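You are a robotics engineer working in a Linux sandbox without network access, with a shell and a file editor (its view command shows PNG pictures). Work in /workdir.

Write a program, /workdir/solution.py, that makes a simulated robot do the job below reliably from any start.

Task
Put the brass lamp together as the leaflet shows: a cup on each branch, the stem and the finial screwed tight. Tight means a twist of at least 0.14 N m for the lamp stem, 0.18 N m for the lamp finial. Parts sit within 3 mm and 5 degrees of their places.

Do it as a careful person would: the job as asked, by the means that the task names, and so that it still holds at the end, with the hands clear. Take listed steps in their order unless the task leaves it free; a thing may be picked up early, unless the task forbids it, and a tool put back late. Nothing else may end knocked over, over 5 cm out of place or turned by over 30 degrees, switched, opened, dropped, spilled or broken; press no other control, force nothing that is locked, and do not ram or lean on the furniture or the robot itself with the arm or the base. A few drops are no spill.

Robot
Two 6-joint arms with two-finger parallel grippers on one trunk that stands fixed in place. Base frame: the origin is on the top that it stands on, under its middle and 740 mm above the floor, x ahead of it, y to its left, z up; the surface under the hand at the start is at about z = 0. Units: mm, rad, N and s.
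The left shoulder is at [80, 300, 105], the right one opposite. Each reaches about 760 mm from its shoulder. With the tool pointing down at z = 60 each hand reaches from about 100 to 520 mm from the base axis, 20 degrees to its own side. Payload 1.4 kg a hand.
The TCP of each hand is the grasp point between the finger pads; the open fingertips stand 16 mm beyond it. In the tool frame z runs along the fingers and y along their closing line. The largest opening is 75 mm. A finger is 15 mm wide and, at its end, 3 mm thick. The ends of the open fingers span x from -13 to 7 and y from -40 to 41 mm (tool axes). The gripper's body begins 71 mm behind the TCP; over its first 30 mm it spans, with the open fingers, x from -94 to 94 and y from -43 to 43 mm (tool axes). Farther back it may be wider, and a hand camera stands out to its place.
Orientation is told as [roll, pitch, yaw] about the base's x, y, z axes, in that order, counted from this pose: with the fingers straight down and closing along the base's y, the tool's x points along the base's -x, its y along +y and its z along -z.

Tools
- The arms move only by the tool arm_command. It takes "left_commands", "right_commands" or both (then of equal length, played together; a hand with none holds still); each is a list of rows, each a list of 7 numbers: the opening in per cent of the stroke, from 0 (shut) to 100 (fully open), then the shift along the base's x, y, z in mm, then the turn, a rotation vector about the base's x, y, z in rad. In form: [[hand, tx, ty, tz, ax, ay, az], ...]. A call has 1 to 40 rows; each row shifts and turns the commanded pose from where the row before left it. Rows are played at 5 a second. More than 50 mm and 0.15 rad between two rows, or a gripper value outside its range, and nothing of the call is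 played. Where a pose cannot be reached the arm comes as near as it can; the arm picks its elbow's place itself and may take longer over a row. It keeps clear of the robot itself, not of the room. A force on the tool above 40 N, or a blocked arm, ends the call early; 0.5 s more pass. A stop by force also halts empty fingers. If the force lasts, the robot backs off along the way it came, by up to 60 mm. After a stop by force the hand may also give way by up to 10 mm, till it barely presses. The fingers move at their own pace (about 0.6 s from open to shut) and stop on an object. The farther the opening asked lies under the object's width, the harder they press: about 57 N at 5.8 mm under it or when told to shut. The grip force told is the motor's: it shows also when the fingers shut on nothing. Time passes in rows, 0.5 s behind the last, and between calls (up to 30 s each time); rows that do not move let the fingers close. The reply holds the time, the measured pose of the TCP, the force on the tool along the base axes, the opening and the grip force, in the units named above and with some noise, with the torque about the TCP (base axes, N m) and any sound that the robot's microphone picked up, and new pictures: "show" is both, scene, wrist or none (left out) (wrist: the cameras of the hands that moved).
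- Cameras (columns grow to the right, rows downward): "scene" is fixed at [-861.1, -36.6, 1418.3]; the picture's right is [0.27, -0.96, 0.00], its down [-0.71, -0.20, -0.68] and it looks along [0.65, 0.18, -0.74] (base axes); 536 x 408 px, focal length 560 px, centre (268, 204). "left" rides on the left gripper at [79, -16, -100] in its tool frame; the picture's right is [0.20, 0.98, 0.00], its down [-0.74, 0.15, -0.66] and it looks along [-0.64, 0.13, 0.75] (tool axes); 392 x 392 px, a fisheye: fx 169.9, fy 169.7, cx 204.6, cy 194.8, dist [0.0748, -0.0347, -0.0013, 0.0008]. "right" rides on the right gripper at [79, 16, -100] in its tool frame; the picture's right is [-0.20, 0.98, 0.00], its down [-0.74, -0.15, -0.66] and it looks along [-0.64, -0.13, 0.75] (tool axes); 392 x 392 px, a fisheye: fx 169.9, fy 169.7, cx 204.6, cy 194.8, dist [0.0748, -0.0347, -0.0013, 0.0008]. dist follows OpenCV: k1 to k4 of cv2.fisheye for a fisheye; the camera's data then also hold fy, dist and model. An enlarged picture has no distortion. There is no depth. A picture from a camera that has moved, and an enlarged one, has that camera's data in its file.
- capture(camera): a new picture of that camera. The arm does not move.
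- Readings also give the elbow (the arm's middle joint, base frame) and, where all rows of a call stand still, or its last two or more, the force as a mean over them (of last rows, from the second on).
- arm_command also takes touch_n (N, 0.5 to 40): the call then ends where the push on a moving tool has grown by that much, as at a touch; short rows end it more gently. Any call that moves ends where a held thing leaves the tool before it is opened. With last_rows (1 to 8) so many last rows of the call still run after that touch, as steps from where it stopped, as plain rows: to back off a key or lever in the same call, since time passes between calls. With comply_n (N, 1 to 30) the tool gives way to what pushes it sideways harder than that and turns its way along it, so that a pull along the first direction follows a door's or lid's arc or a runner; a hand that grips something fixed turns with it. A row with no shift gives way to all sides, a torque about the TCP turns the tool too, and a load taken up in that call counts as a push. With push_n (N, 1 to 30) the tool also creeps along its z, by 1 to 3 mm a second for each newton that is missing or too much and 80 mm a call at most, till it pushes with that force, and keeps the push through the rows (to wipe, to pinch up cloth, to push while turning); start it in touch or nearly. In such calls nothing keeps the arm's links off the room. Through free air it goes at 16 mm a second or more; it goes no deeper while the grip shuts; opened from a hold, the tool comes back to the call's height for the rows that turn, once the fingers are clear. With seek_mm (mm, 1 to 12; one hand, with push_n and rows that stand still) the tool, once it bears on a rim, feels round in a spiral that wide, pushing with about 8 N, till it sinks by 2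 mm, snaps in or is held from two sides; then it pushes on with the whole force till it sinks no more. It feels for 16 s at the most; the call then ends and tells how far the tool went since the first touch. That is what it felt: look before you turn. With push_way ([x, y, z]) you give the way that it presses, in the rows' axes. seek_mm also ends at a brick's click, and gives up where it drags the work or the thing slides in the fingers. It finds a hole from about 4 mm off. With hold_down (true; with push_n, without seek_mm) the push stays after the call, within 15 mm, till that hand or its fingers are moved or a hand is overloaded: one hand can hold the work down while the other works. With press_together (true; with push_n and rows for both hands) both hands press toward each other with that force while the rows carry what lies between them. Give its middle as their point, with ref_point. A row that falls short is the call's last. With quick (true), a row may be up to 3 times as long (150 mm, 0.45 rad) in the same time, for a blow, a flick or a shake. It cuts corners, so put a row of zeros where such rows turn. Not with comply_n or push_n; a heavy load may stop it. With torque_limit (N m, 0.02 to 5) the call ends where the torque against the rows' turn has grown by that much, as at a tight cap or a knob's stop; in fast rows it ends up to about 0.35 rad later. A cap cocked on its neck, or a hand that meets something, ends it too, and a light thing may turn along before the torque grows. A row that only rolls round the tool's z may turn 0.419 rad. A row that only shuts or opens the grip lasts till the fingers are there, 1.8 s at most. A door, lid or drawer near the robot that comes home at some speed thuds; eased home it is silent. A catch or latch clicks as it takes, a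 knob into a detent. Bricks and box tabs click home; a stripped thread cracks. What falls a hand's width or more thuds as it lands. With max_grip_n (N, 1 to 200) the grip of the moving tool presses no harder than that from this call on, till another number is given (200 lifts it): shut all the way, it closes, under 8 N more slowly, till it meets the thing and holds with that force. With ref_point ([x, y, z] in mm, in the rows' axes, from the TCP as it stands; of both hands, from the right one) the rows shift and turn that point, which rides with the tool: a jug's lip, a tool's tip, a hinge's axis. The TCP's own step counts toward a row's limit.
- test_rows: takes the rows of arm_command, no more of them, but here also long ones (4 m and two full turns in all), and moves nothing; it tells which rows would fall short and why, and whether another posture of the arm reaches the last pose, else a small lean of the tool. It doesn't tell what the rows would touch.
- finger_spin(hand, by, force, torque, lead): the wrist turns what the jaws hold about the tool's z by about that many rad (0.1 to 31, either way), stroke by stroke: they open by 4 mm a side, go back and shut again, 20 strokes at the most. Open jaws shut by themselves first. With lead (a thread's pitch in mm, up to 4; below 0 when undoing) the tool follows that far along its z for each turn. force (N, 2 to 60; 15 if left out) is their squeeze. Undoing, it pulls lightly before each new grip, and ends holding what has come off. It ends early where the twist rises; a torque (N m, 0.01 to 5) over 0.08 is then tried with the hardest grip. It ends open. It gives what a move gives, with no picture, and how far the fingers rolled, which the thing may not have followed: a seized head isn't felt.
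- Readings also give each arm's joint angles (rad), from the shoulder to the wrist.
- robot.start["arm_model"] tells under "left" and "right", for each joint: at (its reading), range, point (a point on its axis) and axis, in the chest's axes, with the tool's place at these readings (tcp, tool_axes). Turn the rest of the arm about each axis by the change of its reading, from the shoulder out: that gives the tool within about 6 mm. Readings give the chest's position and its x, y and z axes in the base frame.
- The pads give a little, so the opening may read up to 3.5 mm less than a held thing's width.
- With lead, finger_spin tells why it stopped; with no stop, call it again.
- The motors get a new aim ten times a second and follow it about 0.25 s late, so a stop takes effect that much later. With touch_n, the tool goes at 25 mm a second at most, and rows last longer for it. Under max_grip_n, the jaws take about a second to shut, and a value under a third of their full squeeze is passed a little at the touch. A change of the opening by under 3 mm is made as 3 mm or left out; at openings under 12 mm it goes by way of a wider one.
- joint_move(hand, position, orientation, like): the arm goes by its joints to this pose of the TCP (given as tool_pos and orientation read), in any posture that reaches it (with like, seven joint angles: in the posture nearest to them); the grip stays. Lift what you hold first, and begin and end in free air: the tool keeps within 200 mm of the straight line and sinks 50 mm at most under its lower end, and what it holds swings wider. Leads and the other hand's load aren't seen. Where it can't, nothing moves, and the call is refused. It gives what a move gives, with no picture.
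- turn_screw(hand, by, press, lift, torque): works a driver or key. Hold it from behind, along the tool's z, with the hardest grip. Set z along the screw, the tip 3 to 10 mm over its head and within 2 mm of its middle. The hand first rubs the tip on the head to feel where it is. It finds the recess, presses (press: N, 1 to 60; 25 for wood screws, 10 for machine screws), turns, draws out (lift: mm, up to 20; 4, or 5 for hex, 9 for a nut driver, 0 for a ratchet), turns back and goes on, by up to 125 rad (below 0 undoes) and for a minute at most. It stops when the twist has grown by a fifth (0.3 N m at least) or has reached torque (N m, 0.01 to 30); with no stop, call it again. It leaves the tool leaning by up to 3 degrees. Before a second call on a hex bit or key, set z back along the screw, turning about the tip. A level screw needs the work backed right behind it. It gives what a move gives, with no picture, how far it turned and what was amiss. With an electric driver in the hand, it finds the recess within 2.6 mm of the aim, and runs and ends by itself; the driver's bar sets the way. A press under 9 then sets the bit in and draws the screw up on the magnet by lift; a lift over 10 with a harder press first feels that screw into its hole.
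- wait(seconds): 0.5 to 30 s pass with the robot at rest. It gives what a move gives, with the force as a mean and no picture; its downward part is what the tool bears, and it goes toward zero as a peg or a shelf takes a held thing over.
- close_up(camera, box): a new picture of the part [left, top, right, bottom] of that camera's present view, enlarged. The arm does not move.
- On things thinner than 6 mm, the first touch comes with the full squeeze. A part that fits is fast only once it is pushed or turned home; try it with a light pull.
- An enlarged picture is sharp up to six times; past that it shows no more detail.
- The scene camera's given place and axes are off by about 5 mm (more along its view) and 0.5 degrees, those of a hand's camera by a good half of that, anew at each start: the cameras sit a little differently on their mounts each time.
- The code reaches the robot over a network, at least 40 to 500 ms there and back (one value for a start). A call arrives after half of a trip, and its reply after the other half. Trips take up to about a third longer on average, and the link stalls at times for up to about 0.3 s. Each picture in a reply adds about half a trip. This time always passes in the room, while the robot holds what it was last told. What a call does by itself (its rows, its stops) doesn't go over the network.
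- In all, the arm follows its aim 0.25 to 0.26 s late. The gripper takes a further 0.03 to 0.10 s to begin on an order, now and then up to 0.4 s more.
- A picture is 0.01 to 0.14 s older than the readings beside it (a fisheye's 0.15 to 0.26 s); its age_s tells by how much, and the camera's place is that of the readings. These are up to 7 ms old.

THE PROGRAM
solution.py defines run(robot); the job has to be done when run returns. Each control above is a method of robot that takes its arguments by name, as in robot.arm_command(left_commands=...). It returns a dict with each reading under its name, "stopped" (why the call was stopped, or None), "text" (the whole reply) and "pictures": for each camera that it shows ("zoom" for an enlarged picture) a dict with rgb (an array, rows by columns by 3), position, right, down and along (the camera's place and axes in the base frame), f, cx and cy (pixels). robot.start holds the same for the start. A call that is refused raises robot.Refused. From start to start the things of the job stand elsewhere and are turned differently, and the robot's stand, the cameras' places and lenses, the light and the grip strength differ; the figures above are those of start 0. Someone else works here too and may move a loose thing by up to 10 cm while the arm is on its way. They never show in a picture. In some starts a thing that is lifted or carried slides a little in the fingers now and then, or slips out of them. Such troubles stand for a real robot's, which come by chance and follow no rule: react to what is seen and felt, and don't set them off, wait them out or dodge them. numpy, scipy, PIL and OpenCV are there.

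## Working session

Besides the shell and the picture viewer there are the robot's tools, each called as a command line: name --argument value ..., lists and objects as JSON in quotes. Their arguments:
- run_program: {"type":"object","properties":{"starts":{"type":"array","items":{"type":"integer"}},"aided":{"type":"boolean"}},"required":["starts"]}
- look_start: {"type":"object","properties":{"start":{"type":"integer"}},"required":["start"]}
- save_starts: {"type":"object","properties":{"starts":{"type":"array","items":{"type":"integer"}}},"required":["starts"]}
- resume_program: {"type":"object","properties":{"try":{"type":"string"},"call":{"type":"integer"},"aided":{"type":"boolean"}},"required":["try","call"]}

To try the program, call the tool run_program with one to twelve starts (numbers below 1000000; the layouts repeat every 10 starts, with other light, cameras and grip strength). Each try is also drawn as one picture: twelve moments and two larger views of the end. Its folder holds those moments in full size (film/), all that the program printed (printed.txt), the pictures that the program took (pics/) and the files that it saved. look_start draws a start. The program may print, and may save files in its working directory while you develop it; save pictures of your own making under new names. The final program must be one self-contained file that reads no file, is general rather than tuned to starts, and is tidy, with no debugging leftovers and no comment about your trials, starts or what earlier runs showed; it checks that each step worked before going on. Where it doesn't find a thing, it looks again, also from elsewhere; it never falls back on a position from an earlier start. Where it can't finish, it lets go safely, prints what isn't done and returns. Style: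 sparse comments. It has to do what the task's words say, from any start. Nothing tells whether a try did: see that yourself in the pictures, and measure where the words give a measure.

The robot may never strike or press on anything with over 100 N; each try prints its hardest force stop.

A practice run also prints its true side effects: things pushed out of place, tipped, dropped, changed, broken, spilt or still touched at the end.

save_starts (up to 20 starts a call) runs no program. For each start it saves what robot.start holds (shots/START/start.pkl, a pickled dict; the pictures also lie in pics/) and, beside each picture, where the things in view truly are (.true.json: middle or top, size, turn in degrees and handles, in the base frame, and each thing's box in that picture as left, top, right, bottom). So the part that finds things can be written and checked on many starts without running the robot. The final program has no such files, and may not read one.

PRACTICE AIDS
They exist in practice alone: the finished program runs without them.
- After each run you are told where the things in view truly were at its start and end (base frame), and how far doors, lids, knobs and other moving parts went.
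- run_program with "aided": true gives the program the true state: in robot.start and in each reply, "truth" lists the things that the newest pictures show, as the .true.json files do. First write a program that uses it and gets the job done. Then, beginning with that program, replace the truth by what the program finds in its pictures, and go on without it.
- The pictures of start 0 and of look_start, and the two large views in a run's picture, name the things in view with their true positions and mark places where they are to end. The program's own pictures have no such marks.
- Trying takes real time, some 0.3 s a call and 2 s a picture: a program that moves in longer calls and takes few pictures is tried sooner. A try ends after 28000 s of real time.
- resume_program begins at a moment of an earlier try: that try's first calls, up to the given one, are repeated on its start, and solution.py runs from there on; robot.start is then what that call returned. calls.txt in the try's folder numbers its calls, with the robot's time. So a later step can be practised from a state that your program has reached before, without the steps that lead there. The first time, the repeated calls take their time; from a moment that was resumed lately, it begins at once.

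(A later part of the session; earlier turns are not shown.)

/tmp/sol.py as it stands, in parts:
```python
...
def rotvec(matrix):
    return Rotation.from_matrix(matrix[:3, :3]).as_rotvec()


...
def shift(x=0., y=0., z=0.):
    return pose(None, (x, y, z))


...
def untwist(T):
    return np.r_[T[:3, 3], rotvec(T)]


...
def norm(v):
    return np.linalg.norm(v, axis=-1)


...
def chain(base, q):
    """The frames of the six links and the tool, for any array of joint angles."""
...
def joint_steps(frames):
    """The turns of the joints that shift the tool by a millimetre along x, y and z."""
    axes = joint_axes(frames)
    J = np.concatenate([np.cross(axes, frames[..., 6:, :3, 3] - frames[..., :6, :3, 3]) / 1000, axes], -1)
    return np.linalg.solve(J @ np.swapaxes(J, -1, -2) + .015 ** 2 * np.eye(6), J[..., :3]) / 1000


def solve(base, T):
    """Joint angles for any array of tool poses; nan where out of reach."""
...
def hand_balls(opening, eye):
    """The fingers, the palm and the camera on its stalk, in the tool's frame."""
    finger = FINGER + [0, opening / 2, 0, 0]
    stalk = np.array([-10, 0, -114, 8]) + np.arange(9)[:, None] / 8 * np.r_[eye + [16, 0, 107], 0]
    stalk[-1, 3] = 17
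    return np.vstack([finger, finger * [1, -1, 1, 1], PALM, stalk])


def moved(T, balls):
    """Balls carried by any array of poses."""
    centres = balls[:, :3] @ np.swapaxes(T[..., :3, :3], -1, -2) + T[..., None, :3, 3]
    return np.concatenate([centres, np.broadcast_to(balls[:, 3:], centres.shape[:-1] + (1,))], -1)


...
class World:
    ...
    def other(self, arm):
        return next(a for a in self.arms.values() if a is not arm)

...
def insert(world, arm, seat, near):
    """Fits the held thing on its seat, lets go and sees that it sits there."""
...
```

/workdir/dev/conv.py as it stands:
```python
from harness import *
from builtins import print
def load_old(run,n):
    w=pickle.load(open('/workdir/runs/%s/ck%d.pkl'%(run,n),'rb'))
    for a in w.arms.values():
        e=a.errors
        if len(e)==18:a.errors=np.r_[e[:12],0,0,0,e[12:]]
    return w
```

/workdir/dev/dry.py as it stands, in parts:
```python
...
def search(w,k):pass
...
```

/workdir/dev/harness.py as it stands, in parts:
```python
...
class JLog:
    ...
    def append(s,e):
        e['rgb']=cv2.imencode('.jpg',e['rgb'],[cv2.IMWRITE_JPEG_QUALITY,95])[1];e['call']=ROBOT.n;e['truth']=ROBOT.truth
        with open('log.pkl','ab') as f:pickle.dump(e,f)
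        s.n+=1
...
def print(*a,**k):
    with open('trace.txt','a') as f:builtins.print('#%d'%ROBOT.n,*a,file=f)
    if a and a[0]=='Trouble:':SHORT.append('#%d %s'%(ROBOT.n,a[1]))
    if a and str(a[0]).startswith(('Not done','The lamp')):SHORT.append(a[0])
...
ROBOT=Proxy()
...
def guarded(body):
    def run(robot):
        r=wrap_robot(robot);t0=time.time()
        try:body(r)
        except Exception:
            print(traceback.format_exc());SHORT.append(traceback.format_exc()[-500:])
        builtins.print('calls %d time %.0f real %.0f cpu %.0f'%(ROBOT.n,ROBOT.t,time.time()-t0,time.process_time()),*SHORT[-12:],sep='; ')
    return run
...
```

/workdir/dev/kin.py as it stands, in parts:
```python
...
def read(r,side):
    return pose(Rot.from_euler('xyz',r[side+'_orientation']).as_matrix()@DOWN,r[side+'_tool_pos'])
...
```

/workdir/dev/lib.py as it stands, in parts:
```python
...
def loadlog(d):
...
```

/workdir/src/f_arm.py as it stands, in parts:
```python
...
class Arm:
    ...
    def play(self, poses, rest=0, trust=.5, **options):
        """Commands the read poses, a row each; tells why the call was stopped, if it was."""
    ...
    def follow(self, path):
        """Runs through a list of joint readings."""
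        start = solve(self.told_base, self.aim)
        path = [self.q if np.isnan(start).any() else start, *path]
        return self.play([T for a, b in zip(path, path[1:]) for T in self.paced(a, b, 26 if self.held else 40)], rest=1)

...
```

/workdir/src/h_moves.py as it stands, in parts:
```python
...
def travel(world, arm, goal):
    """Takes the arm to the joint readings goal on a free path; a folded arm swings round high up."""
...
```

View /workdir/runs/022_start48/film.png

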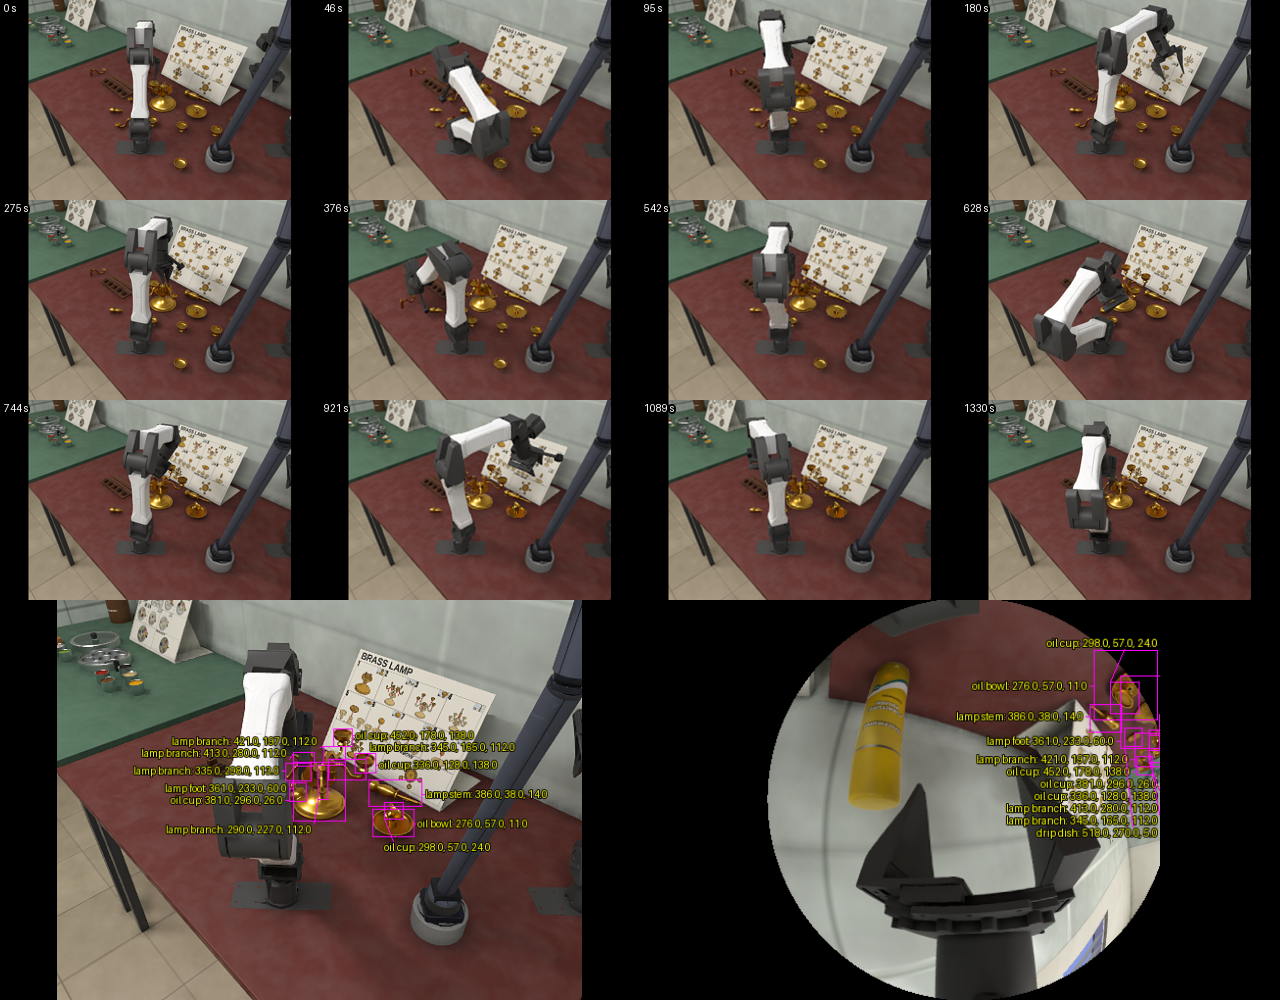

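```bash
cd /workdir/runs; awk -F'[# ]' '($2>=447 && $2<=457) || ($2>=485 && $2<=512)' 022_start48/trace.txt | cut -c1-200; grep -n -E "^ *(44[7-9]|45[0-7]|49[0-9]|50[0-5])\b" 022_start48/calls.txt | cut -c1-200 | head -30; cd ../dev; cat > /tmp/t7.py <<'EOF'
import sys;sys.path.insert(0,'/workdir/dev')
from conv import *
L=loadlog('../runs/022_start48');w=load_old('022_start48',447);a=w.arms['left']
print(a.errors[12:15])
for i,e in enumerate(L):
    if (447<=e['call']<=457 or 485<=e['call']<=508) and e['side']=='left':
        q=solve(a.told_base,e['told']@inv(a.mount));F=chain(a.told_base,q)
        print(i,e['call'],e['kind'],q,'wrist r %.0f'%norm(F[4,:2,3]-[60,300]),'J+b',joint_steps(F)@a.errors[12:15]/DEG,F[6,:3,3].round())
EOF
python /tmp/t7.py
```

```text
#447 --- checkpoint 447 t=600 cpu=122
#447 scores [[27.0]]
#447 carry left cup [193. 258.  16.] to [390. 311. 122.] True 26.9 45.5
#449  [217] left sees cup q0.75 n249 s3.2  [-2.1  1.3 -0.5] [-0.   0.2  0. ]
#451  [218] left sees cup q0.75 n249 s1.6  [-0.3  0.5  0.4] [-0.1 -0.1  0. ]
#455 gripped cup 45.5 0.0 37.6
#457 Trouble: missed the cup
#485 --- checkpoint 485 t=682 cpu=132
#485 scores [[25.0]]
#485 carry left cup [192. 258.  16.] to [390. 311. 122.] True 25.3 45.5
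#487  [224] left sees cup q0.69 n196 s3.1  [0.5 2.7 2.4] [ 0.1  0.  -0. ]
#489  [225] left sees cup q0.67 n196 s2.5  [-0.3  0.3  1.7] [0.1 0.  0. ]
#491  [226] left sees cup q0.69 n204 s1.4  [-0.   0.3  0.7] [-0.  0. -0.]
#495 gripped cup 45.5 42.8 49.6
#497  [227] left sees cup q0.65 n204 s0.6  [-0.1 -0.5  0.6] [-0.1 -0.2  0. ]
#497 in hand [-0.14 -0.52  0.51 -0.13 -0.23  0.  ] 42.8 [ 0.2  0.3 -1.7]
#499  [228] left sees cup q0.65 n199 s0.3  [ 0.  -0.1  0.2] [-0.1 -0.1  0. ]
#500  [229] left sees branch q0.67 n24 s0.6  [-0.   0.1 -0.4] [ 0.1 -0.   0.1]
#501  [230] scene sees branch q0.76 n291 s1.0  [ 1.7 -3.5 -2.5] [-0.1  0.1  0.1]
#503     heard: thud
#504     heard: thud
#505  [231] scene sees cup q0.00 n0 s0.0 BAD [0. 0. 0.] [0. 0. 0.]
#505  [232] scene sees branch q0.24 n55 s0.4 BAD [-0.9  1.5  1.2] [ 0. -0.  0.]
#506  [233] left sees cup q0.64 n198 s0.7  [ 0.1 -0.1  0.2] [-0.  -0.3  0. ]
#506  [234] left sees branch q0.39 n20 s0.9 BAD [-0.2  0.6 -0.2] [0. 0. 0.]
#509  [235] scene sees cup q0.00 n0 s0.0 BAD [0. 0. 0.] [0. 0. 0.]
#509  [236] scene sees branch q0.19 n78 s0.6 BAD [ 0.9 -1.5 -1.2] [-0.  0.  0.]
#510  [237] left sees cup q0.62 n198 s0.7  [ 0.1 -0.1 -0. ] [-0.1 -0.3  0. ]
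#510  [238] left sees branch q0.00 n15 s0.0 BAD [ 0. -0.  0.] [-0. -0. -0.]
#511 lined up [ 0.68 14.06  0.01]
#512 lowered 8.1 0 [0.47 5.91 0.01] [ 1.11 -0.91  0.3 ] [0.   0.02 0.02]
447:447 600.4 s capture
448:448 609.2 s arm_command
449:449 609.5 s close_up
450:450 610.5 s arm_command
451:451 610.7 s close_up
452:452 611.7 s arm_command
453:453 615.2 s arm_command
454:454 619.7 s arm_command
455:455 621.6 s arm_command
456:456 623.5 s arm_command
457:457 625.6 s arm_command
490:490 696.3 s arm_command
491:491 696.5 s close_up
492:492 698.1 s arm_command
493:493 699.1 s arm_command
494:494 699.9 s arm_command
495:495 701.8 s arm_command
496:496 703.5 s arm_command
497:497 703.7 s close_up
498:498 707.0 s arm_command
499:499 707.2 s close_up
500:500 707.5 s close_up
501:501 707.9 s close_up
502:502 716.6 s arm_command
503:503 719.2 s arm_command
504:504 727.9 s arm_command
505:505 728.0 s close_up
[19.87 -3.67 -5.31]
217 449 cup [-0.37 -1.01  2.46  1.2   1.48 -0.71] wrist r 67 J+b [ 2.9   4.58  1.03 -5.37 -1.38 -2.56] [174. 270. 106.]
218 451 cup [-0.36 -1.02  2.46  1.19  1.48 -0.71] wrist r 67 J+b [ 2.82  4.6   1.03 -5.39 -1.35 -2.49] [175. 270. 105.]
224 487 cup [-1.14 -0.12  2.23  1.39  1.9  -0.52] wrist r 204 J+b [ 4.6   2.52 -1.09 -2.93  1.58 -4.57] [177. 225.  96.]
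225 489 cup [-1.09 -0.1   2.37  1.21  1.91 -0.56] wrist r 194 J+b [ 4.65  2.92 -1.4  -3.07  1.55 -4.65] [179. 238.  58.]
226 491 cup [-1.07 -0.08  2.43  1.13  1.91 -0.57] wrist r 191 J+b [ 4.64  3.09 -1.58 -3.07  1.53 -4.65] [180. 243.  41.]
227 497 cup [-1.05 -0.11  2.39  1.19  1.91 -0.59] wrist r 192 J+b [ 4.54  3.12 -1.56 -3.09  1.49 -4.55] [183. 245.  54.]
228 499 cup [-1.1  -0.3   2.43  1.37  1.91 -0.56] wrist r 156 J+b [ 5.8   2.85 -0.87 -3.91  2.01 -5.78] [160. 273.  82.]
229 500 branch [-1.11 -0.3   2.43  1.37  1.91 -0.56] wrist r 156 J+b [ 5.81  2.83 -0.86 -3.9   2.01 -5.78] [160. 273.  83.]
233 506 cup [-0.39 -0.02  1.85  1.23  2.09 -1.5 ] wrist r 274 J+b [ 0.87  4.16 -2.87 -1.79 -0.07 -1.  ] [365. 304. 166.]
234 506 branch [-0.39 -0.02  1.85  1.23  2.09 -1.5 ] wrist r 274 J+b [ 0.87  4.16 -2.87 -1.79 -0.07 -1.  ] [365. 304. 166.]
```

```bash
cd /workdir; cat > solution.py <<'EOF'
import sys;sys.path.insert(0,'/workdir/dev')
import harness as H
from harness import *
def body(robot):
    ROBOT.n=447;w=pickle.load(open('/workdir/runs/022_start48/ck447.pkl','rb'));a=w.arms['left']
    def test(path):
        P=[a.aim]+list(chain(a.told_base,np.array(path))[:,6])
        rows=[[50.]+np.r_[B[:3,3]-A[:3,3],rotvec(B[:3,:3]@A[:3,:3].T)].tolist() for A,B in zip(P,P[1:])]
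        t0=time.time();r=robot.test_rows(left_commands=rows);print(time.time()-t0,{k:v for k,v in r.items() if k not in('truth',)})
    print(a.q)
    up=np.array([-.37,-.6,1.6,1.2,1.48,-.71])
    test(list(np.linspace(a.q,up,6)[1:])+list(np.linspace(up,[-.37,-1.01,2.46,1.2,1.48,-.71],6)[1:])+list(np.linspace([-.37,-1.01,2.46,1.2,1.48,-.71],[-.37,-.9,2.7,.9,1.48,-.71],11)[1:]))
    up=np.array([-1.05,-.11,1.8,1.19,1.91,-.59]);b=np.array([-1.05,-.11,2.39,1.19,1.91,-.59]);c=np.array([-1.1,-.3,2.43,1.37,1.91,-.56])
    test(list(np.linspace(a.q,up,6)[1:])+list(np.linspace(up,b,6)[1:])+list(np.linspace(b,c+(c-b),11)[1:]))
    travel(w,a,up);print(a.reply['text'])
    a.follow([b]);print(a.reply['text'])
    a.follow([c+(c-b)]);print(a.reply['text']);print(a.q)
    a.play([]);print(a.reply['text'])
    a.aim=a.read.copy();a.follow([up]);print(a.reply['text']);print(a.q,up)
run=guarded(body)
EOF
```

```text
(no output)
```

resume_program --try "022_start48" --call 447

```text
start 48: the program ran to its end; ended at 601 s after 0 calls; force stops 0; side effects: none; picture: runs/023_start48/film.png
truly, at the start (base frame, mm): lamp foot middle [344.0, 216.0, 60.0], turned 137.0 degrees; lamp branch middle [652.0, 345.0, 21.0], turned 66.0 degrees; oil cup middle [192.0, 261.0, 16.0], turned -113.0 degrees; lamp branch middle [373.0, 353.0, 21.0], turned 132.0 degrees; oil cup middle [-34.0, 148.0, 16.0], turned -26.0 degrees; lamp branch middle [449.0, 302.0, 21.0], turned 39.0 degrees; oil cup middle [140.0, -12.0, 16.0], turned 55.0 degrees; lamp branch middle [615.0, 607.0, 21.0], turned -64.0 degrees; oil cup middle [162.0, 131.0, 16.0], turned 170.0 degrees; lamp branch middle [180.0, 377.0, 21.0], turned 114.0 degrees; oil cup middle [197.0, -104.0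, 16.0], turned -78.0 degrees; drip dish middle [518.0, 270.0, 5.0], turned 71.0 degrees; ball spacer middle [281.0, 307.0, 11.0], turned -102.0 degrees; oil bowl middle [276.0, 57.0, 11.0], turned 51.0 degrees; lamp stem middle [386.0, 38.0, 14.0], turned -122.0 degrees; lamp finial middle [274.0, 435.0, 13.0], turned -2.0 degrees
truly, at the end (base frame, mm): lamp foot middle [344.0, 216.0, 60.0], turned 137.0 degrees; lamp branch middle [414.0, 208.0, 112.0], turned -7.0 degrees; oil cup middle [192.0, 261.0, 16.0], turned -113.0 degrees; lamp branch middle [283.0, 182.0, 112.0], turned -151.0 degrees; oil cup middle [366.0, 111.0, 138.0], turned 44.0 degrees; lamp branch middle [374.0, 280.0, 112.0], turned 65.0 degrees; oil cup middle [251.0, 164.0, 138.0], turned 95.0 degrees; lamp branch middle [358.0, 147.0, 112.0], turned -79.0 degrees; lamp branch middle [293.0, 265.0, 112.0], turned 137.0 degrees; oil cup middle [451.0, 204.0, 138.0], turned -13.0 degrees; drip dish middle [518.0, 270.0, 5.0], turned 71.0 degrees; ball spacer middle [281.0, 307.0, 11.0], turned -102.0 degrees; oil bowl middle [276.0, 57.0, 11.0], turned 51.0 degrees; lamp stem middle [386.0, 38.0, 14.0], turned -122.0 degrees; lamp finial middle [274.0, 435.0, 13.0], turned -2.0 degrees; lid middle [205.0, -403.0, 190.0], turned -135.0 degrees
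calls 447 time 0 real 0 cpu 2; Traceback (most recent call last):
  File "/workdir/dev/harness.py", line 49, in run
    try:body(r)
        ~~~~^^^
  File "solution.py", line 10, in body
    print(a.q)
    ~~~~~^^^^^
  File "/workdir/dev/harness.py", line 17, in print
    if a and a[0]=='Trouble:':SHORT.append('#%d %s'%(ROBOT.n,a[1]))
             ^^^^^^^^^^^^^^^^
ValueError: The truth value of an array with more than one element is ambiguous. Use a.any() or a.all()
```

```bash
cd /workdir/runs; cat 023*/trace.txt | cut -c1-900 | grep -v "right_\|chest"
```

```text
#447 [-0.6   0.18  1.36  1.21  1.6   0.03]
#447 Traceback (most recent call last):
  File "/workdir/dev/harness.py", line 49, in run
    try:body(r)
        ~~~~^^^
  File "solution.py", line 10, in body
    print(a.q)
    ~~~~~^^^^^
  File "/workdir/dev/harness.py", line 17, in print
    if a and a[0]=='Trouble:':SHORT.append('#%d %s'%(ROBOT.n,a[1]))
             ^^^^^^^^^^^^^^^^
ValueError: The truth value of an array with more than one element is ambiguous. Use a.any() or a.all()
```

```bash
cd /workdir/dev; sed -i "s/if a and a\[0\]=='Trouble:'/if a and str(a[0])=='Trouble:'/" harness.py
```

```text
(no output)
```

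resume_program --try "022_start48" --call 447

```text
start 48: the program ran to its end; ended at 612 s after 7 calls; force stops 1, the hardest at 42 N; side effects: none; picture: runs/024_start48/film.png
truly, at the start (base frame, mm): lamp foot middle [344.0, 216.0, 60.0], turned 137.0 degrees; lamp branch middle [652.0, 345.0, 21.0], turned 66.0 degrees; oil cup middle [192.0, 261.0, 16.0], turned -113.0 degrees; lamp branch middle [373.0, 353.0, 21.0], turned 132.0 degrees; oil cup middle [-34.0, 148.0, 16.0], turned -26.0 degrees; lamp branch middle [449.0, 302.0, 21.0], turned 39.0 degrees; oil cup middle [140.0, -12.0, 16.0], turned 55.0 degrees; lamp branch middle [615.0, 607.0, 21.0], turned -64.0 degrees; oil cup middle [162.0, 131.0, 16.0], turned 170.0 degrees; lamp branch middle [180.0, 377.0, 21.0], turned 114.0 degrees; oil cup middle [197.0, -104.0, 16.0], turned -78.0 degrees; drip dish middle [518.0, 270.0, 5.0], turned 71.0 degrees; ball spacer middle [281.0, 307.0, 11.0], turned -102.0 degrees; oil bowl middle [276.0, 57.0, 11.0], turned 51.0 degrees; lamp stem middle [386.0, 38.0, 14.0], turned -122.0 degrees; lamp finial middle [274.0, 435.0, 13.0], turned -2.0 degrees
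truly, at the end (base frame, mm): lamp foot middle [306.0, 221.0, 60.0], turned 91.0 degrees; lamp branch middle [348.0, 165.0, 112.0], turned -53.0 degrees; oil cup middle [192.0, 261.0, 16.0], turned -113.0 degrees; lamp branch middle [239.0, 243.0, 112.0], turned 163.0 degrees; oil cup middle [367.0, 114.0, 16.0], turned 20.0 degrees; lamp branch middle [373.0, 244.0, 112.0], turned 19.0 degrees; oil cup middle [203.0, 255.0, 138.0], turned 60.0 degrees; lamp branch middle [266.0, 164.0, 112.0], turned -125.0 degrees; lamp branch middle [305.0, 292.0, 112.0], turned 91.0 degrees; oil cup middle [369.0, 134.0, 138.0], turned -60.0 degrees; drip dish middle [518.0, 270.0, 5.0], turned 71.0 degrees; oil bowl middle [276.0, 57.0, 11.0], turned 51.0 degrees; lamp stem middle [386.0, 38.0, 14.0], turned -122.0 degrees; lamp finial middle [274.0, 435.0, 13.0], turned -2.0 degrees; lid middle [205.0, -403.0, 190.0], turned -135.0 degrees; furniture polish can middle [205.0, -403.0, 98.0], turned -135.0 degrees
calls 454 time 612 real 10 cpu 2
```

```bash
cd /workdir/runs; cat 024*/trace.txt | cut -c1-1200 | grep -v "right_\|chest"
```

```text
#447 [-0.6   0.18  1.36  1.21  1.6   0.03]
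#448 0.2567920684814453 {'stopped': None, 'text': "left hand would fall short: row 16, 17, 18, 19, 20 (row 16: the arm would meet the robot's body; short by 9.0 mm and 0.0 rad; no clear posture reaches the last pose from here; it does with the tool turned by [-0.105, 0.227, -0.105] rad about the base axes)", 'left hand would fall short': "row 16, 17, 18, 19, 20 (row 16: the arm would meet the robot's body; short by 9.0 mm and 0.0 rad; no clear posture reaches the last pose from here; it does with the tool turned by [-0.105, 0.227, -0.105] rad about the base axes)", 'pictures': {}}
#449 0.25271105766296387 {'stopped': None, 'text': "left hand would fall short: row 15, 16, 17, 18, 19, 20 (row 15: the arm would meet the robot's body; short by 10.0 mm and 0.0 rad; no clear posture reaches the last pose from here)", 'left hand would fall short': "row 15, 16, 17, 18, 19, 20 (row 15: the arm would meet the robot's body; short by 10.0 mm and 0.0 rad; no clear posture reaches the last pose from here)", 'pictures': {}}
#450 time: 604.7
left_tool_pos: [259.6, 108.9, 173.2]
left_orientation: [0.421, -0.038, -1.599]
left_contact_force: [1.8, -1.8, 1.1]
left_wrist_torque: [-0.02, -0.03, 0.01]
left_grip_width: 57.2
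left_gripper_force: 0.0
left_joint angles: [1.049, -0.103, 0.0, 1.792, 1.192, 1.908, -0.585]
left_elbow: [56.2, 306.1, 367.9]
left joints allow a turn about the tool's z of: [1.396, -2.793]
#451    stopped: stopped in row 6 (left hand): the force on the tool passed its limit at 42 N (the readings are from after the stop); the commanded pose is now the measured one
#451 time: 606.9
left_tool_pos: [239.0, 158.6, 94.1]
left_orientation: [0.354, 0.193, -1.66]
left_contact_force: [0.1, -2.7, 4.6]
left_wrist_torque: [0.13, 0.07, 0.08]
left_grip_width: 57.2
left_gripper_force: 0.9
left_joint angles: [1.068, -0.117, 0.0, 2.147, 1.065, 1.97, -0.635]
left_elbow: [54.9, 310.0, 367.1]
left joints allow a turn about the tool's z of: [1.396, -2.967]
stops so far: 1, the hardest at 42 N
stopped in row 6 (left hand): the force on the tool passed its limit at 42 N (the readings are from after the stop); the commanded pose is now the measured one
#452 time: 608.6
left_tool_pos: [172.8, 241.6, 88.0]
left_orientation: [0.174, 0.313, -1.722]
left_contact_force: [2.1, -7.5, -1.0]
left_wrist_torque: [0.0, 0.01, -0.27]
left_grip_width: 57.2
left_gripper_force: 1.5
left_joint angles: [1.122, -0.367, 0.0, 2.37, 1.299, 1.892, -0.604]
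left_elbow: [28.2, 366.7, 352.0]
left hand out of reach, approached as far as the arm can: row 5 (row 5: the arm would meet the robot's body; short by 26.0 mm and 0.07 rad)
left joints allow a turn about the tool's z of: [0.0, -0.349]
stops so far: 1, the hardest at 42 N
#452 [-1.12 -0.37  2.37  1.3   1.89 -0.6 ]
#453 time: 609.4
left_tool_pos: [171.5, 242.8, 88.1]
left_orientation: [0.169, 0.316, -1.724]
left_contact_force: [2.6, -6.7, -1.9]
left_mean force: [1.06, -7.87, -0.42]
left_wrist_torque: [0.1, 0.14, -0.15]
left_grip_width: 57.2
left_gripper_force: 1.0
left_joint angles: [1.122, -0.367, 0.0, 2.37, 1.304, 1.888, -0.602]
left_elbow: [28.2, 366.7, 352.0]
left joints allow a turn about the tool's z of: [0.0, -0.349]
stops so far: 1, the hardest at 42 N
#454     heard: thud
#454 time: 611.8
left_tool_pos: [250.0, 131.6, 183.3]
left_orientation: [0.38, 0.056, -1.557]
left_contact_force: [-0.2, 1.6, -1.2]
left_wrist_torque: [0.02, 0.0, -0.01]
left_grip_width: 57.2
left_gripper_force: 0.0
left_joint angles: [1.044, -0.089, 0.0, 1.74, 1.344, 1.927, -0.55]
left_elbow: [58.2, 303.1, 367.8]
left joints allow a turn about the tool's z of: [1.571, -2.793]
heard: thud
stops so far: 1, the hardest at 42 N
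#454 [-1.04 -0.09  1.74  1.34  1.93 -0.55] [-1.05 -0.11  1.8   1.19  1.91 -0.59]
```

```bash
cd /workdir; cat > solution.py <<'EOF'
import sys;sys.path.insert(0,'/workdir/dev')
import harness as H
from harness import *
import re
def body(robot):
    w=World(robot);rng=np.random.default_rng(int(robot.start['left_tool_pos'][0]*10));out=[]
    side='left' if rng.random()<.7 else 'right';a=w.arms[side];o=w.other(a)
    for b in w.arms.values():b.follow([np.r_[b.q[0],FOLDED[0]]])
    o.follow([np.r_[1.2*SIDES[o.side],FOLDED[0]]])
    eye=a.mount[:3,3]
    def own(q,op):
        F=chain(a.told_base,q);hand=moved(F[:,6],hand_balls(op,eye));limbs={k:moved(F[:,k],b) for k,b in LIMBS.items()}
        rest=np.concatenate([limbs[0],limbs[1],limbs[2][:,:-2],np.broadcast_to(MAST,(len(q),)+MAST.shape)],1);hand=np.concatenate([hand[:,:2*len(FINGER):5],hand[:,2*len(FINGER):]],1);hand=hand[:,hand[0,:,3]<30]
        return (norm(hand[:,:,None,:3]-rest[:,None,:,:3])-hand[:,:,None,3]-rest[:,None,:,3]).min((1,2))
    q=rng.uniform([-2.2,-1.3,1.2,-.6,.5,-2],[2.2,1.,3.,1.5,2.6,2],(9000,6));T=chain(a.told_base,q)[:,6]
    q=q[(T[:,2,3]>5)&(T[:,2,3]<330)&(T[:,2,2]<-.2)&(np.abs(solve(a.told_base,T)-q).max(1)<.01)]
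    c=np.concatenate([own(p,50) for p in np.array_split(q,40)]);good,bad=q[(c>55)],q[c<-5]
    print(side,len(q),len(good),len(bad))
    for n in range(350):
        b=bad[rng.integers(len(bad))];g=good[np.argsort(norm(good-b))[rng.integers(6)]];op=rng.choice([10,50,75])
        line=np.linspace(g,b,60);cc=own(line,op);k0=max(np.argmax(cc<48)-1,0);k1=np.argmax(cc<-3) if (cc<-3).any() else 59
        mid=np.r_[g[0],FOLDED[0]]
        path=np.vstack([np.linspace(a.q,mid,4)[1:],np.linspace(mid,line[k0],8)[1:],np.linspace(line[k0],line[k1],31)[1:]])
        P=[a.aim]+list(chain(a.told_base,path)[:,6])
        rows=[[op/.75]+np.r_[B[:3,3]-A[:3,3],rotvec(B[:3,:3]@A[:3,:3].T)].tolist() for A,B in zip(P,P[1:])]
        try:r=robot.test_rows(**{side+'_commands':rows})
        except robot.Refused as e:print(e);continue
        out.append((side,op,path,r['text'],a.width))
    pickle.dump((out,eye),open('tests.pkl','wb'))
run=guarded(body)
EOF
```

```text
(no output)
```

run_program --starts '[6,7]'

```text
start 6: the program ran to its end; ended at 106 s after 353 calls; force stops 0; side effects: none; picture: runs/025_start6/film.png
truly, at the start (base frame, mm): lamp foot middle [330.0, 50.0, 60.0], turned -90.0 degrees; lamp branch middle [240.0, 342.0, 29.0], turned 172.0 degrees; oil cup middle [144.0, -121.0, 16.0], turned -124.0 degrees; lamp branch middle [137.0, 202.0, 21.0], turned -143.0 degrees; oil cup middle [169.0, 40.0, 16.0], turned 6.0 degrees; lamp branch middle [447.0, 286.0, 21.0], turned 63.0 degrees; oil cup middle [428.0, -344.0, 16.0], turned 90.0 degrees; lamp branch middle [231.0, 150.0, 21.0], turned 90.0 degrees; oil cup middle [369.0, -140.0, 16.0], turned -160.0 degrees; lamp branch middle [484.0, 5.0, 21.0], turned 133.0 degrees; oil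 cup middle [306.0, -223.0, 16.0], turned -156.0 degrees; drip dish middle [463.0, 93.0, 5.0], turned -134.0 degrees; ball spacer middle [473.0, 411.0, 11.0], turned 76.0 degrees; oil bowl middle [537.0, -231.0, 11.0], turned -99.0 degrees; lamp stem middle [304.0, 486.0, 14.0], turned 135.0 degrees; lamp finial middle [455.0, 179.0, 13.0], turned 93.0 degrees
truly, at the end (base frame, mm): lamp foot middle [330.0, 50.0, 60.0], turned -90.0 degrees; lamp branch middle [240.0, 342.0, 29.0], turned 172.0 degrees; lamp branch middle [137.0, 202.0, 21.0], turned -143.0 degrees; lamp branch middle [447.0, 286.0, 21.0], turned 63.0 degrees; oil cup middle [428.0, -344.0, 16.0], turned 90.0 degrees; lamp branch middle [231.0, 150.0, 21.0], turned 90.0 degrees; lamp branch middle [484.0, 5.0, 21.0], turned 133.0 degrees; drip dish middle [463.0, 93.0, 5.0], turned -134.0 degrees; ball spacer middle [473.0, 411.0, 11.0], turned 76.0 degrees; oil bowl middle [537.0, -231.0, 11.0], turned -99.0 degrees; lamp stem middle [304.0, 486.0, 14.0], turned 135.0 degrees; lamp finial middle [455.0, 179.0, 13.0], turned 93.0 degrees; branch holder middle [270.0, 320.0, 13.0], turned -90.0 degrees
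calls 353 time 8 real 129 cpu 6

start 7: the program ran to its end; ended at 167 s after 353 calls; force stops 0; side effects: none; picture: runs/025_start7/film.png
truly, at the start (base frame, mm): lamp foot middle [339.0, 156.0, 60.0], turned -135.0 degrees; oil cup middle [297.0, 270.0, 16.0], turned -46.0 degrees; lamp branch middle [306.0, 468.0, 21.0], turned 16.0 degrees; oil cup middle [109.0, -62.0, 16.0], turned -65.0 degrees; lamp branch middle [707.0, 249.0, 21.0], turned -53.0 degrees; oil cup middle [124.0, 173.0, 16.0], turned 162.0 degrees; lamp branch middle [210.0, 234.0, 21.0], turned 98.0 degrees; oil cup middle [397.0, 1.0, 16.0], turned -178.0 degrees; lamp branch middle [563.0, 190.0, 21.0], turned 98.0 degrees; oil cup middle [154.0, 20.0, 16.0], turned -54.0 degrees; drip dish middle [288.0, -65.0, 5.0], turned 128.0 degrees; ball spacer middle [479.0, 132.0, 11.0], turned -94.0 degrees; oil bowl middle [308.0, -226.0, 11.0], turned 46.0 degrees; lamp stem middle [586.0, 306.0, 14.0], turned 11.0 degrees; lamp finial middle [445.0, 217.0, 13.0], turned 102.0 degrees; branch holder middle [488.0, 389.0, 13.0], turned -135.0 degrees
truly, at the end (base frame, mm): lamp foot middle [339.0, 156.0, 60.0], turned -135.0 degrees; lamp branch middle [565.0, 420.0, 33.0], turned -157.0 degrees; oil cup middle [297.0, 270.0, 16.0], turned -46.0 degrees; lamp branch middle [306.0, 468.0, 21.0], turned 16.0 degrees; oil cup middle [109.0, -62.0, 16.0], turned -65.0 degrees; lamp branch middle [707.0, 249.0, 21.0], turned -53.0 degrees; oil cup middle [124.0, 173.0, 16.0], turned 162.0 degrees; lamp branch middle [210.0, 234.0, 21.0], turned 98.0 degrees; oil cup middle [397.0, 1.0, 16.0], turned -178.0 degrees; lamp branch middle [563.0, 190.0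, 21.0], turned 98.0 degrees; oil cup middle [154.0, 20.0, 16.0], turned -54.0 degrees; drip dish middle [288.0, -65.0, 5.0], turned 128.0 degrees; ball spacer middle [479.0, 132.0, 11.0], turned -94.0 degrees; oil bowl middle [308.0, -226.0, 11.0], turned 46.0 degrees; lamp stem middle [586.0, 306.0, 14.0], turned 11.0 degrees; lamp finial middle [445.0, 217.0, 13.0], turned 102.0 degrees
calls 353 time 9 real 146 cpu 6
```

```bash
cd /workdir/dev; export OMP_NUM_THREADS=1; head -5 ../runs/025*/trace.txt; cat > selfc.py <<'EOF'
from harness import *
from builtins import print
import re,glob,collections
D=[];why=collections.Counter()
for f in glob.glob('../runs/025*/tests.pkl'):
    out,eye=pickle.load(open(f,'rb'))
    for side,op,path,text,width in out:
        m=re.search(r'\(row (\d+): ([^;]*);',text)
        if not m:why['none']+=1;D.append((side,op,eye,path,40));continue
        k=int(m[1])-1;why[m[2]+(' early' if k<10 else '')]+=1
        if 'body' in m[2] or 'meet' in m[2]:D.append((side,op,eye,path,k))
def pairs(side,op,eye,q):
    F=chain(shift(60,300*SIDES[side],105),q);hb=hand_balls(op,eye);hand=moved(F[6],hb);n=2*len(FINGER)
    G={'finger':hand[:n],'palm':hand[n:n+len(PALM)-7],'body':hand[n+len(PALM)-7:n+len(PALM)],'stalk':hand[-9:-1],'cam':hand[-1:],'l3':moved(F[3],LIMBS[3]),'l2':moved(F[2],LIMBS[2])}
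    R={'l0':moved(F[0],LIMBS[0]),'l1':moved(F[1],LIMBS[1]),'l2':moved(F[2],LIMBS[2])[:-2],'mast':MAST}
    return {(a,b):(cdist(A[:,:3],B[:,:3])-A[:,3:]-B[:,3]).min() for a,A in G.items() for b,B in R.items() if (a,b) not in(('l2','l2'),('l3','l2'),('l2','l1'))}
if __name__=='__main__':
    print(why);S=collections.defaultdict(list)
    for side,op,eye,path,k in D:
        if k<=10 or k==40:continue
        p=pairs(side,75,eye,path[k]);key=min(p,key=p.get);S[key].append(p[key])
    for k,v in S.items():print(k,len(v),np.percentile(v,[0,10,50,90,100]).round())
EOF
python selfc.py
```

```text
==> ../runs/025_start6/trace.txt <==
#3 left 3585 2316 552

==> ../runs/025_start7/trace.txt <==
#3 right 3510 2293 507
Counter({"the arm would meet the robot's body": 487, "the arm would meet the robot's body early": 102, 'none': 100, 'the arm would meet the other arm early': 9, 'the arm would meet the other arm': 2})
('cam', 'l0') 129 [-4.  0.  6. 22. 45.]
('finger', 'mast') 86 [-21. -11.  -6.   2.  33.]
('cam', 'l1') 56 [-4. -1.  6. 12. 46.]
('finger', 'l0') 165 [-14.   2.  10.  25.  43.]
('body', 'l2') 2 [33. 33. 36. 38. 39.]
('stalk', 'l0') 2 [4. 4. 5. 5. 5.]
('cam', 'mast') 6 [-4. -3. -2.  1.  2.]
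('palm', 'l0') 13 [-0.  5.  9. 17. 17.]
('body', 'l0') 5 [5. 5. 5. 8. 9.]
('l3', 'mast') 16 [-20. -18. -11.   2.  18.]
('body', 'mast') 4 [-14. -14.  -8.  -2.  -1.]
('l2', 'mast') 1 [-8. -8. -8. -8. -8.]
('palm', 'mast') 1 [-3. -3. -3. -3. -3.]
```

```bash
cd /workdir/dev; export OMP_NUM_THREADS=1; cat > /tmp/t8.py <<'EOF'
import sys;sys.path.insert(0,'/workdir/dev')
from selfc import *
rows=[]
for side,op,eye,path,k in D:
    if k<=10 or k==40:continue
    q=path[k];p=pairs(side,75,eye,q);key=min(p,key=p.get)
    if p[key]<14:continue
    F=chain(shift(60,300*SIDES[side],105),q);hb=hand_balls(75,eye);hand=moved(F[6],hb)
    loc=moved(inv(F[0]),hand);d=cdist(loc[:,:3],LIMBS[0][:,:3])-loc[:,3:]-LIMBS[0][:,3];i=d.min(1).argmin()
    rows.append((key,round(p[key]),side[0],op,q.round(1).tolist(),'loc',loc[i].round().tolist(),'w',(hand[i,:3]-[60,300*SIDES[side],0]).round().tolist(),'low %.0f'%(hand[:,2]-hand[:,3]).min()))
for r in sorted(rows,key=lambda r:(r[0],-r[1]))[::2]:print(*r)
EOF
python /tmp/t8.py
```

```text
('body', 'l2') 39 l 10 [-1.5, 0.3, 1.3, 1.3, 2.1, 0.5] loc [286.0, -34.0, 107.0, 17.0] w [-16.0, -288.0, 212.0] low 136
('cam', 'l0') 45 l 50 [1.6, 0.3, 2.4, 1.1, 2.2, 0.8] loc [100.0, -51.0, -46.0, 17.0] w [44.0, 103.0, 59.0] low -46
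('cam', 'l0') 36 l 75 [1.1, -0.1, 2.5, 1.0, 1.0, -1.1] loc [88.0, 57.0, -32.0, 17.0] w [-14.0, 104.0, 73.0] low -21
('cam', 'l0') 33 r 75 [-0.3, 0.1, 2.5, 0.8, 2.0, 1.0] loc [78.0, -61.0, -55.0, 17.0] w [55.0, -82.0, 50.0] low -71
('cam', 'l0') 28 r 50 [0.9, -0.3, 2.5, 1.1, 2.1, 1.0] loc [79.0, -60.0, 3.0, 17.0] w [97.0, 20.0, 108.0] low 13
('cam', 'l0') 27 r 50 [-0.4, 0.2, 2.6, 0.8, 1.3, -0.7] loc [61.0, 70.0, -51.0, 17.0] w [85.0, 38.0, 54.0] low -78
('cam', 'l0') 24 r 75 [0.6, -0.5, 2.6, 1.0, 2.3, 1.2] loc [79.0, -48.0, -35.0, 17.0] w [92.0, 9.0, 70.0] low 18
('cam', 'l0') 23 l 75 [-1.4, 0.1, 2.4, 1.3, 2.1, 0.9] loc [71.0, -61.0, 6.0, 17.0] w [-51.0, -79.0, 111.0] low 5
('cam', 'l0') 20 l 10 [-1.4, -0.3, 2.5, 1.1, 2.0, 0.8] loc [54.0, -70.0, -0.0, 17.0] w [-61.0, -64.0, 105.0] low -9
('cam', 'l0') 17 r 50 [0.8, -0.3, 2.5, 1.0, 2.1, 1.0] loc [73.0, -50.0, -11.0, 17.0] w [86.0, 21.0, 94.0] low -2
('cam', 'l1') 14 l 75 [-1.2, 0.1, 2.2, 1.3, 1.6, 0.1] loc [85.0, -24.0, 80.0, 17.0] w [7.0, -88.0, 185.0] low 38
('finger', 'l0') 43 r 75 [1.4, 0.1, 2.5, 1.1, 0.9, 0.8] loc [84.0, -62.0, -32.0, 10.0] w [79.0, 68.0, 73.0] low 9
('finger', 'l0') 38 l 75 [-1.1, -0.3, 2.4, 1.3, 1.0, -1.8] loc [104.0, -16.0, -0.0, 10.0] w [32.0, -100.0, 105.0] low 39
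('finger', 'l0') 36 l 10 [-1.8, -0.6, 2.6, 1.0, 2.1, -1.2] loc [90.0, 42.0, -27.0, 10.0] w [17.0, -98.0, 78.0] low 42
('finger', 'l0') 32 l 75 [-0.8, -0.0, 2.6, 0.9, 1.3, 0.5] loc [90.0, -11.0, -70.0, 10.0] w [55.0, -72.0, 35.0] low -22
('finger', 'l0') 30 r 75 [0.8, -0.0, 2.4, 1.2, 1.8, 1.1] loc [76.0, 18.0, -79.0, 2.0] w [43.0, 65.0, 26.0] low -11
('finger', 'l0') 26 l 50 [2.1, -0.3, 2.5, 1.2, 1.4, 1.7] loc [91.0, 7.0, -20.0, 10.0] w [-49.0, 77.0, 85.0] low 16
('finger', 'l0') 26 r 10 [0.3, 0.0, 2.6, 1.1, 2.3, -1.5] loc [71.0, 48.0, -49.0, 10.0] w [51.0, 69.0, 56.0] low -4
('finger', 'l0') 25 l 10 [2.0, -1.1, 2.7, 0.9, 1.3, -1.2] loc [88.0, -11.0, -25.0, 10.0] w [-27.0, 84.0, 80.0] low 27
('finger', 'l0') 25 r 75 [0.6, -0.3, 2.4, 1.3, 1.7, -1.2] loc [89.0, 19.0, 15.0, 10.0] w [63.0, 66.0, 120.0] low 45
('finger', 'l0') 24 r 75 [0.9, -0.8, 2.7, 1.0, 1.0, 1.8] loc [74.0, -45.0, -18.0, 10.0] w [80.0, 34.0, 87.0] low 77
('finger', 'l0') 24 r 50 [0.2, 0.1, 2.7, 1.0, 2.4, -1.0] loc [67.0, 43.0, -90.0, 10.0] w [59.0, 54.0, 15.0] low -12
('finger', 'l0') 21 l 10 [0.8, 0.1, 2.5, 1.2, 2.1, -1.4] loc [78.0, 24.0, -43.0, 10.0] w [34.0, 74.0, 62.0] low -1
('finger', 'l0') 21 r 10 [1.6, -1.0, 2.7, 1.1, 2.2, -1.2] loc [70.0, 48.0, -5.0, 10.0] w [-49.0, 70.0, 100.0] low 79
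('finger', 'l0') 20 l 75 [0.5, -1.0, 2.7, 1.0, 1.6, 1.5] loc [83.0, 1.0, -36.0, 10.0] w [71.0, 43.0, 69.0] low 13
('finger', 'l0') 20 l 10 [0.5, -1.0, 2.7, 1.0, 1.6, 1.5] loc [83.0, 1.0, -36.0, 10.0] w [71.0, 43.0, 69.0] low 13
('finger', 'l0') 19 l 50 [1.8, 0.6, 2.2, 1.4, 2.0, 0.5] loc [63.0, 16.0, -99.0, 2.0] w [-29.0, 58.0, 6.0] low -38
('finger', 'l0') 19 r 75 [-1.1, -0.3, 2.5, 1.1, 1.7, -1.2] loc [76.0, 33.0, -19.0, 10.0] w [65.0, -51.0, 86.0] low 13
('finger', 'l0') 19 r 10 [-0.0, -0.9, 2.7, 1.1, 1.1, 1.1] loc [66.0, -48.0, -19.0, 10.0] w [65.0, -49.0, 86.0] low 45
('finger', 'l0') 18 l 50 [1.3, 0.4, 2.6, 0.7, 2.2, -0.5] loc [50.0, 47.0, -116.0, 10.0] w [-34.0, 60.0, -11.0] low -79
('finger', 'l0') 18 l 50 [-0.2, -1.1, 2.6, 1.1, 2.1, -1.6] loc [80.0, 24.0, 14.0, 10.0] w [83.0, 6.0, 119.0] low 108
('finger', 'l0') 17 l 75 [1.2, -0.6, 2.6, 1.1, 1.0, 0.2] loc [79.0, -24.0, -16.0, 10.0] w [51.0, 65.0, 89.0] low 37
('finger', 'l0') 16 l 50 [1.1, -0.5, 2.5, 1.1, 1.2, -1.3] loc [81.0, -13.0, -14.0, 10.0] w [47.0, 67.0, 91.0] low 16
('finger', 'l0') 16 l 10 [1.1, -0.5, 2.5, 1.1, 1.2, -1.3] loc [81.0, -13.0, -14.0, 10.0] w [47.0, 67.0, 91.0] low 16
('finger', 'l0') 16 r 75 [-0.0, -1.0, 2.6, 1.2, 1.1, 1.1] loc [73.0, -37.0, 6.0, 10.0] w [72.0, -38.0, 111.0] low 73
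('finger', 'l0') 16 r 50 [-0.0, -1.0, 2.6, 1.2, 1.1, 1.1] loc [72.0, -37.0, 6.0, 10.0] w [72.0, -38.0, 111.0] low 73
('finger', 'l0') 15 l 75 [1.8, -0.4, 2.6, 1.2, 1.0, 1.4] loc [74.0, -25.0, -26.0, 10.0] w [11.0, 78.0, 79.0] low 61
('finger', 'l0') 15 l 50 [-2.0, -0.5, 2.5, 1.2, 1.2, 1.5] loc [78.0, -18.0, -15.0, 10.0] w [-52.0, -62.0, 90.0] low 57
('finger', 'l0') 15 r 10 [1.9, -1.2, 2.5, 1.3, 2.2, -1.3] loc [66.0, 33.0, 29.0, 10.0] w [-52.0, 53.0, 134.0] low 124
('finger', 'l0') 14 r 10 [0.8, -1.0, 2.5, 1.1, 1.2, 0.6] loc [72.0, -22.0, 27.0, 10.0] w [66.0, 36.0, 132.0] low 82
('finger', 'mast') 33 l 50 [-1.0, -0.2, 2.6, 0.7, 0.5, -0.8] loc [106.0, -9.0, -54.0, 17.0] w [50.0, -94.0, 51.0] low 16
('finger', 'mast') 17 r 50 [1.5, 0.3, 1.4, 1.1, 2.5, 0.8] loc [316.0, -7.0, 64.0, 17.0] w [31.0, 315.0, 169.0] low 137
('palm', 'l0') 17 l 50 [0.1, -0.2, 2.7, 1.3, 0.6, 1.2] loc [60.0, -54.0, -18.0, 12.0] w [64.0, -48.0, 87.0] low 46
('palm', 'l0') 17 r 75 [-0.0, -1.1, 2.8, 1.0, 0.9, 1.6] loc [79.0, -30.0, -12.0, 12.0] w [79.0, -30.0, 93.0] low 62
('palm', 'l0') 15 r 75 [-0.6, -0.9, 2.6, 1.1, 1.1, -1.1] loc [78.0, -25.0, 12.0, 12.0] w [47.0, -67.0, 117.0] low 40
```

```bash
cd /workdir; cat > solution.py <<'EOF'
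import sys;sys.path.insert(0,'/workdir/dev')
import harness as H
from harness import *
def body(robot):
    w=World(robot);a=w.arms['right']
    a.follow([np.r_[-1.,FOLDED[0]]])
    b=np.array([-1.05,-.31,2.1,1.37,1.91,-.56]);c=np.array([-1.05,-.35,2.7,1.37,1.91,-.56])
    def show():print([l for l in a.reply['text'].split('\n') if 'reach' in l or 'time' in l or 'stop' in l],[k for k in a.reply if 'reach' in k],a.q,untwist(inv(a.aim)@a.read))
    a.follow([b]);show();a.play([],trust=1);show()
    P=list(chain(a.told_base,np.r_[np.linspace(b,c,13)[1:],np.linspace(c,b,13)[1:]])[:,6])
    a.play(P,trust=0);show();print([norm(T[:3,3]-a.read[:3,3]).round() for T in P])
    a.play([],trust=0);show()
    r0=a.read.copy();a.aim=r0.copy();a.follow([b]);a.aim=chain(a.told_base,b)[6];show()
    print('commanded was',(r0[:3,3]+a.read[:3,3]-a.aim[:3,3]),'read',r0[:3,3],np.array([T[:3,3] for T in P[:12]]))
run=guarded(body)
EOF
```

```text
(no output)
```

run_program --starts '[3]' --aided true

```text
start 3: the program ran to its end; ended at 12 s after 6 calls; force stops 0; side effects: none; picture: runs/026_start3/film.png
truly, at the start (base frame, mm): lamp foot middle [437.0, 208.0, 60.0], turned 131.0 degrees; lamp branch middle [435.0, 518.0, 21.0], turned -107.0 degrees; lamp branch middle [772.0, 394.0, 21.0], turned 146.0 degrees; oil cup middle [429.0, 6.0, 16.0], turned 128.0 degrees; lamp branch middle [740.0, 250.0, 21.0], turned 91.0 degrees; oil cup middle [30.0, 126.0, 16.0], turned 13.0 degrees; lamp branch middle [332.0, 267.0, 21.0], turned -144.0 degrees; oil cup middle [183.0, 136.0, 16.0], turned 63.0 degrees; lamp branch middle [595.0, 280.0, 9.0], turned -167.0 degrees; oil cup middle [239.0, 94.0, 16.0], turned -44.0 degrees; drip dish middle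 [127.0, -117.0, 5.0], turned -103.0 degrees; ball spacer middle [386.0, 370.0, 11.0], turned -149.0 degrees; oil bowl middle [258.0, -171.0, 11.0], turned 148.0 degrees; lamp stem middle [337.0, 135.0, 14.0], turned -45.0 degrees; lamp finial middle [586.0, 121.0, 13.0], turned -58.0 degrees; furniture polish can middle [276.0, -474.0, 98.0], turned -135.0 degrees
truly, at the end (base frame, mm): lamp foot middle [437.0, 208.0, 60.0], turned 131.0 degrees; lamp branch middle [435.0, 518.0, 21.0], turned -107.0 degrees; lamp branch middle [772.0, 394.0, 21.0], turned 146.0 degrees; oil cup middle [429.0, 6.0, 16.0], turned 128.0 degrees; lamp branch middle [740.0, 250.0, 21.0], turned 91.0 degrees; oil cup middle [30.0, 126.0, 16.0], turned 13.0 degrees; lamp branch middle [332.0, 267.0, 21.0], turned -144.0 degrees; oil cup middle [183.0, 136.0, 16.0], turned 63.0 degrees; lamp branch middle [595.0, 280.0, 9.0], turned -167.0 degrees; oil cup middle [239.0, 94.0, 16.0], turned -44.0 degrees; drip dish middle [127.0, -117.0, 5.0], turned -103.0 degrees; ball spacer middle [386.0, 370.0, 11.0], turned -149.0 degrees; oil bowl middle [258.0, -171.0, 11.0], turned 148.0 degrees; lamp stem middle [337.0, 135.0, 14.0], turned -45.0 degrees; lamp finial middle [586.0, 121.0, 13.0], turned -58.0 degrees; furniture polish can middle [275.0, -474.0, 98.0], turned -134.0 degrees
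calls 6 time 12 real 6 cpu 2
```

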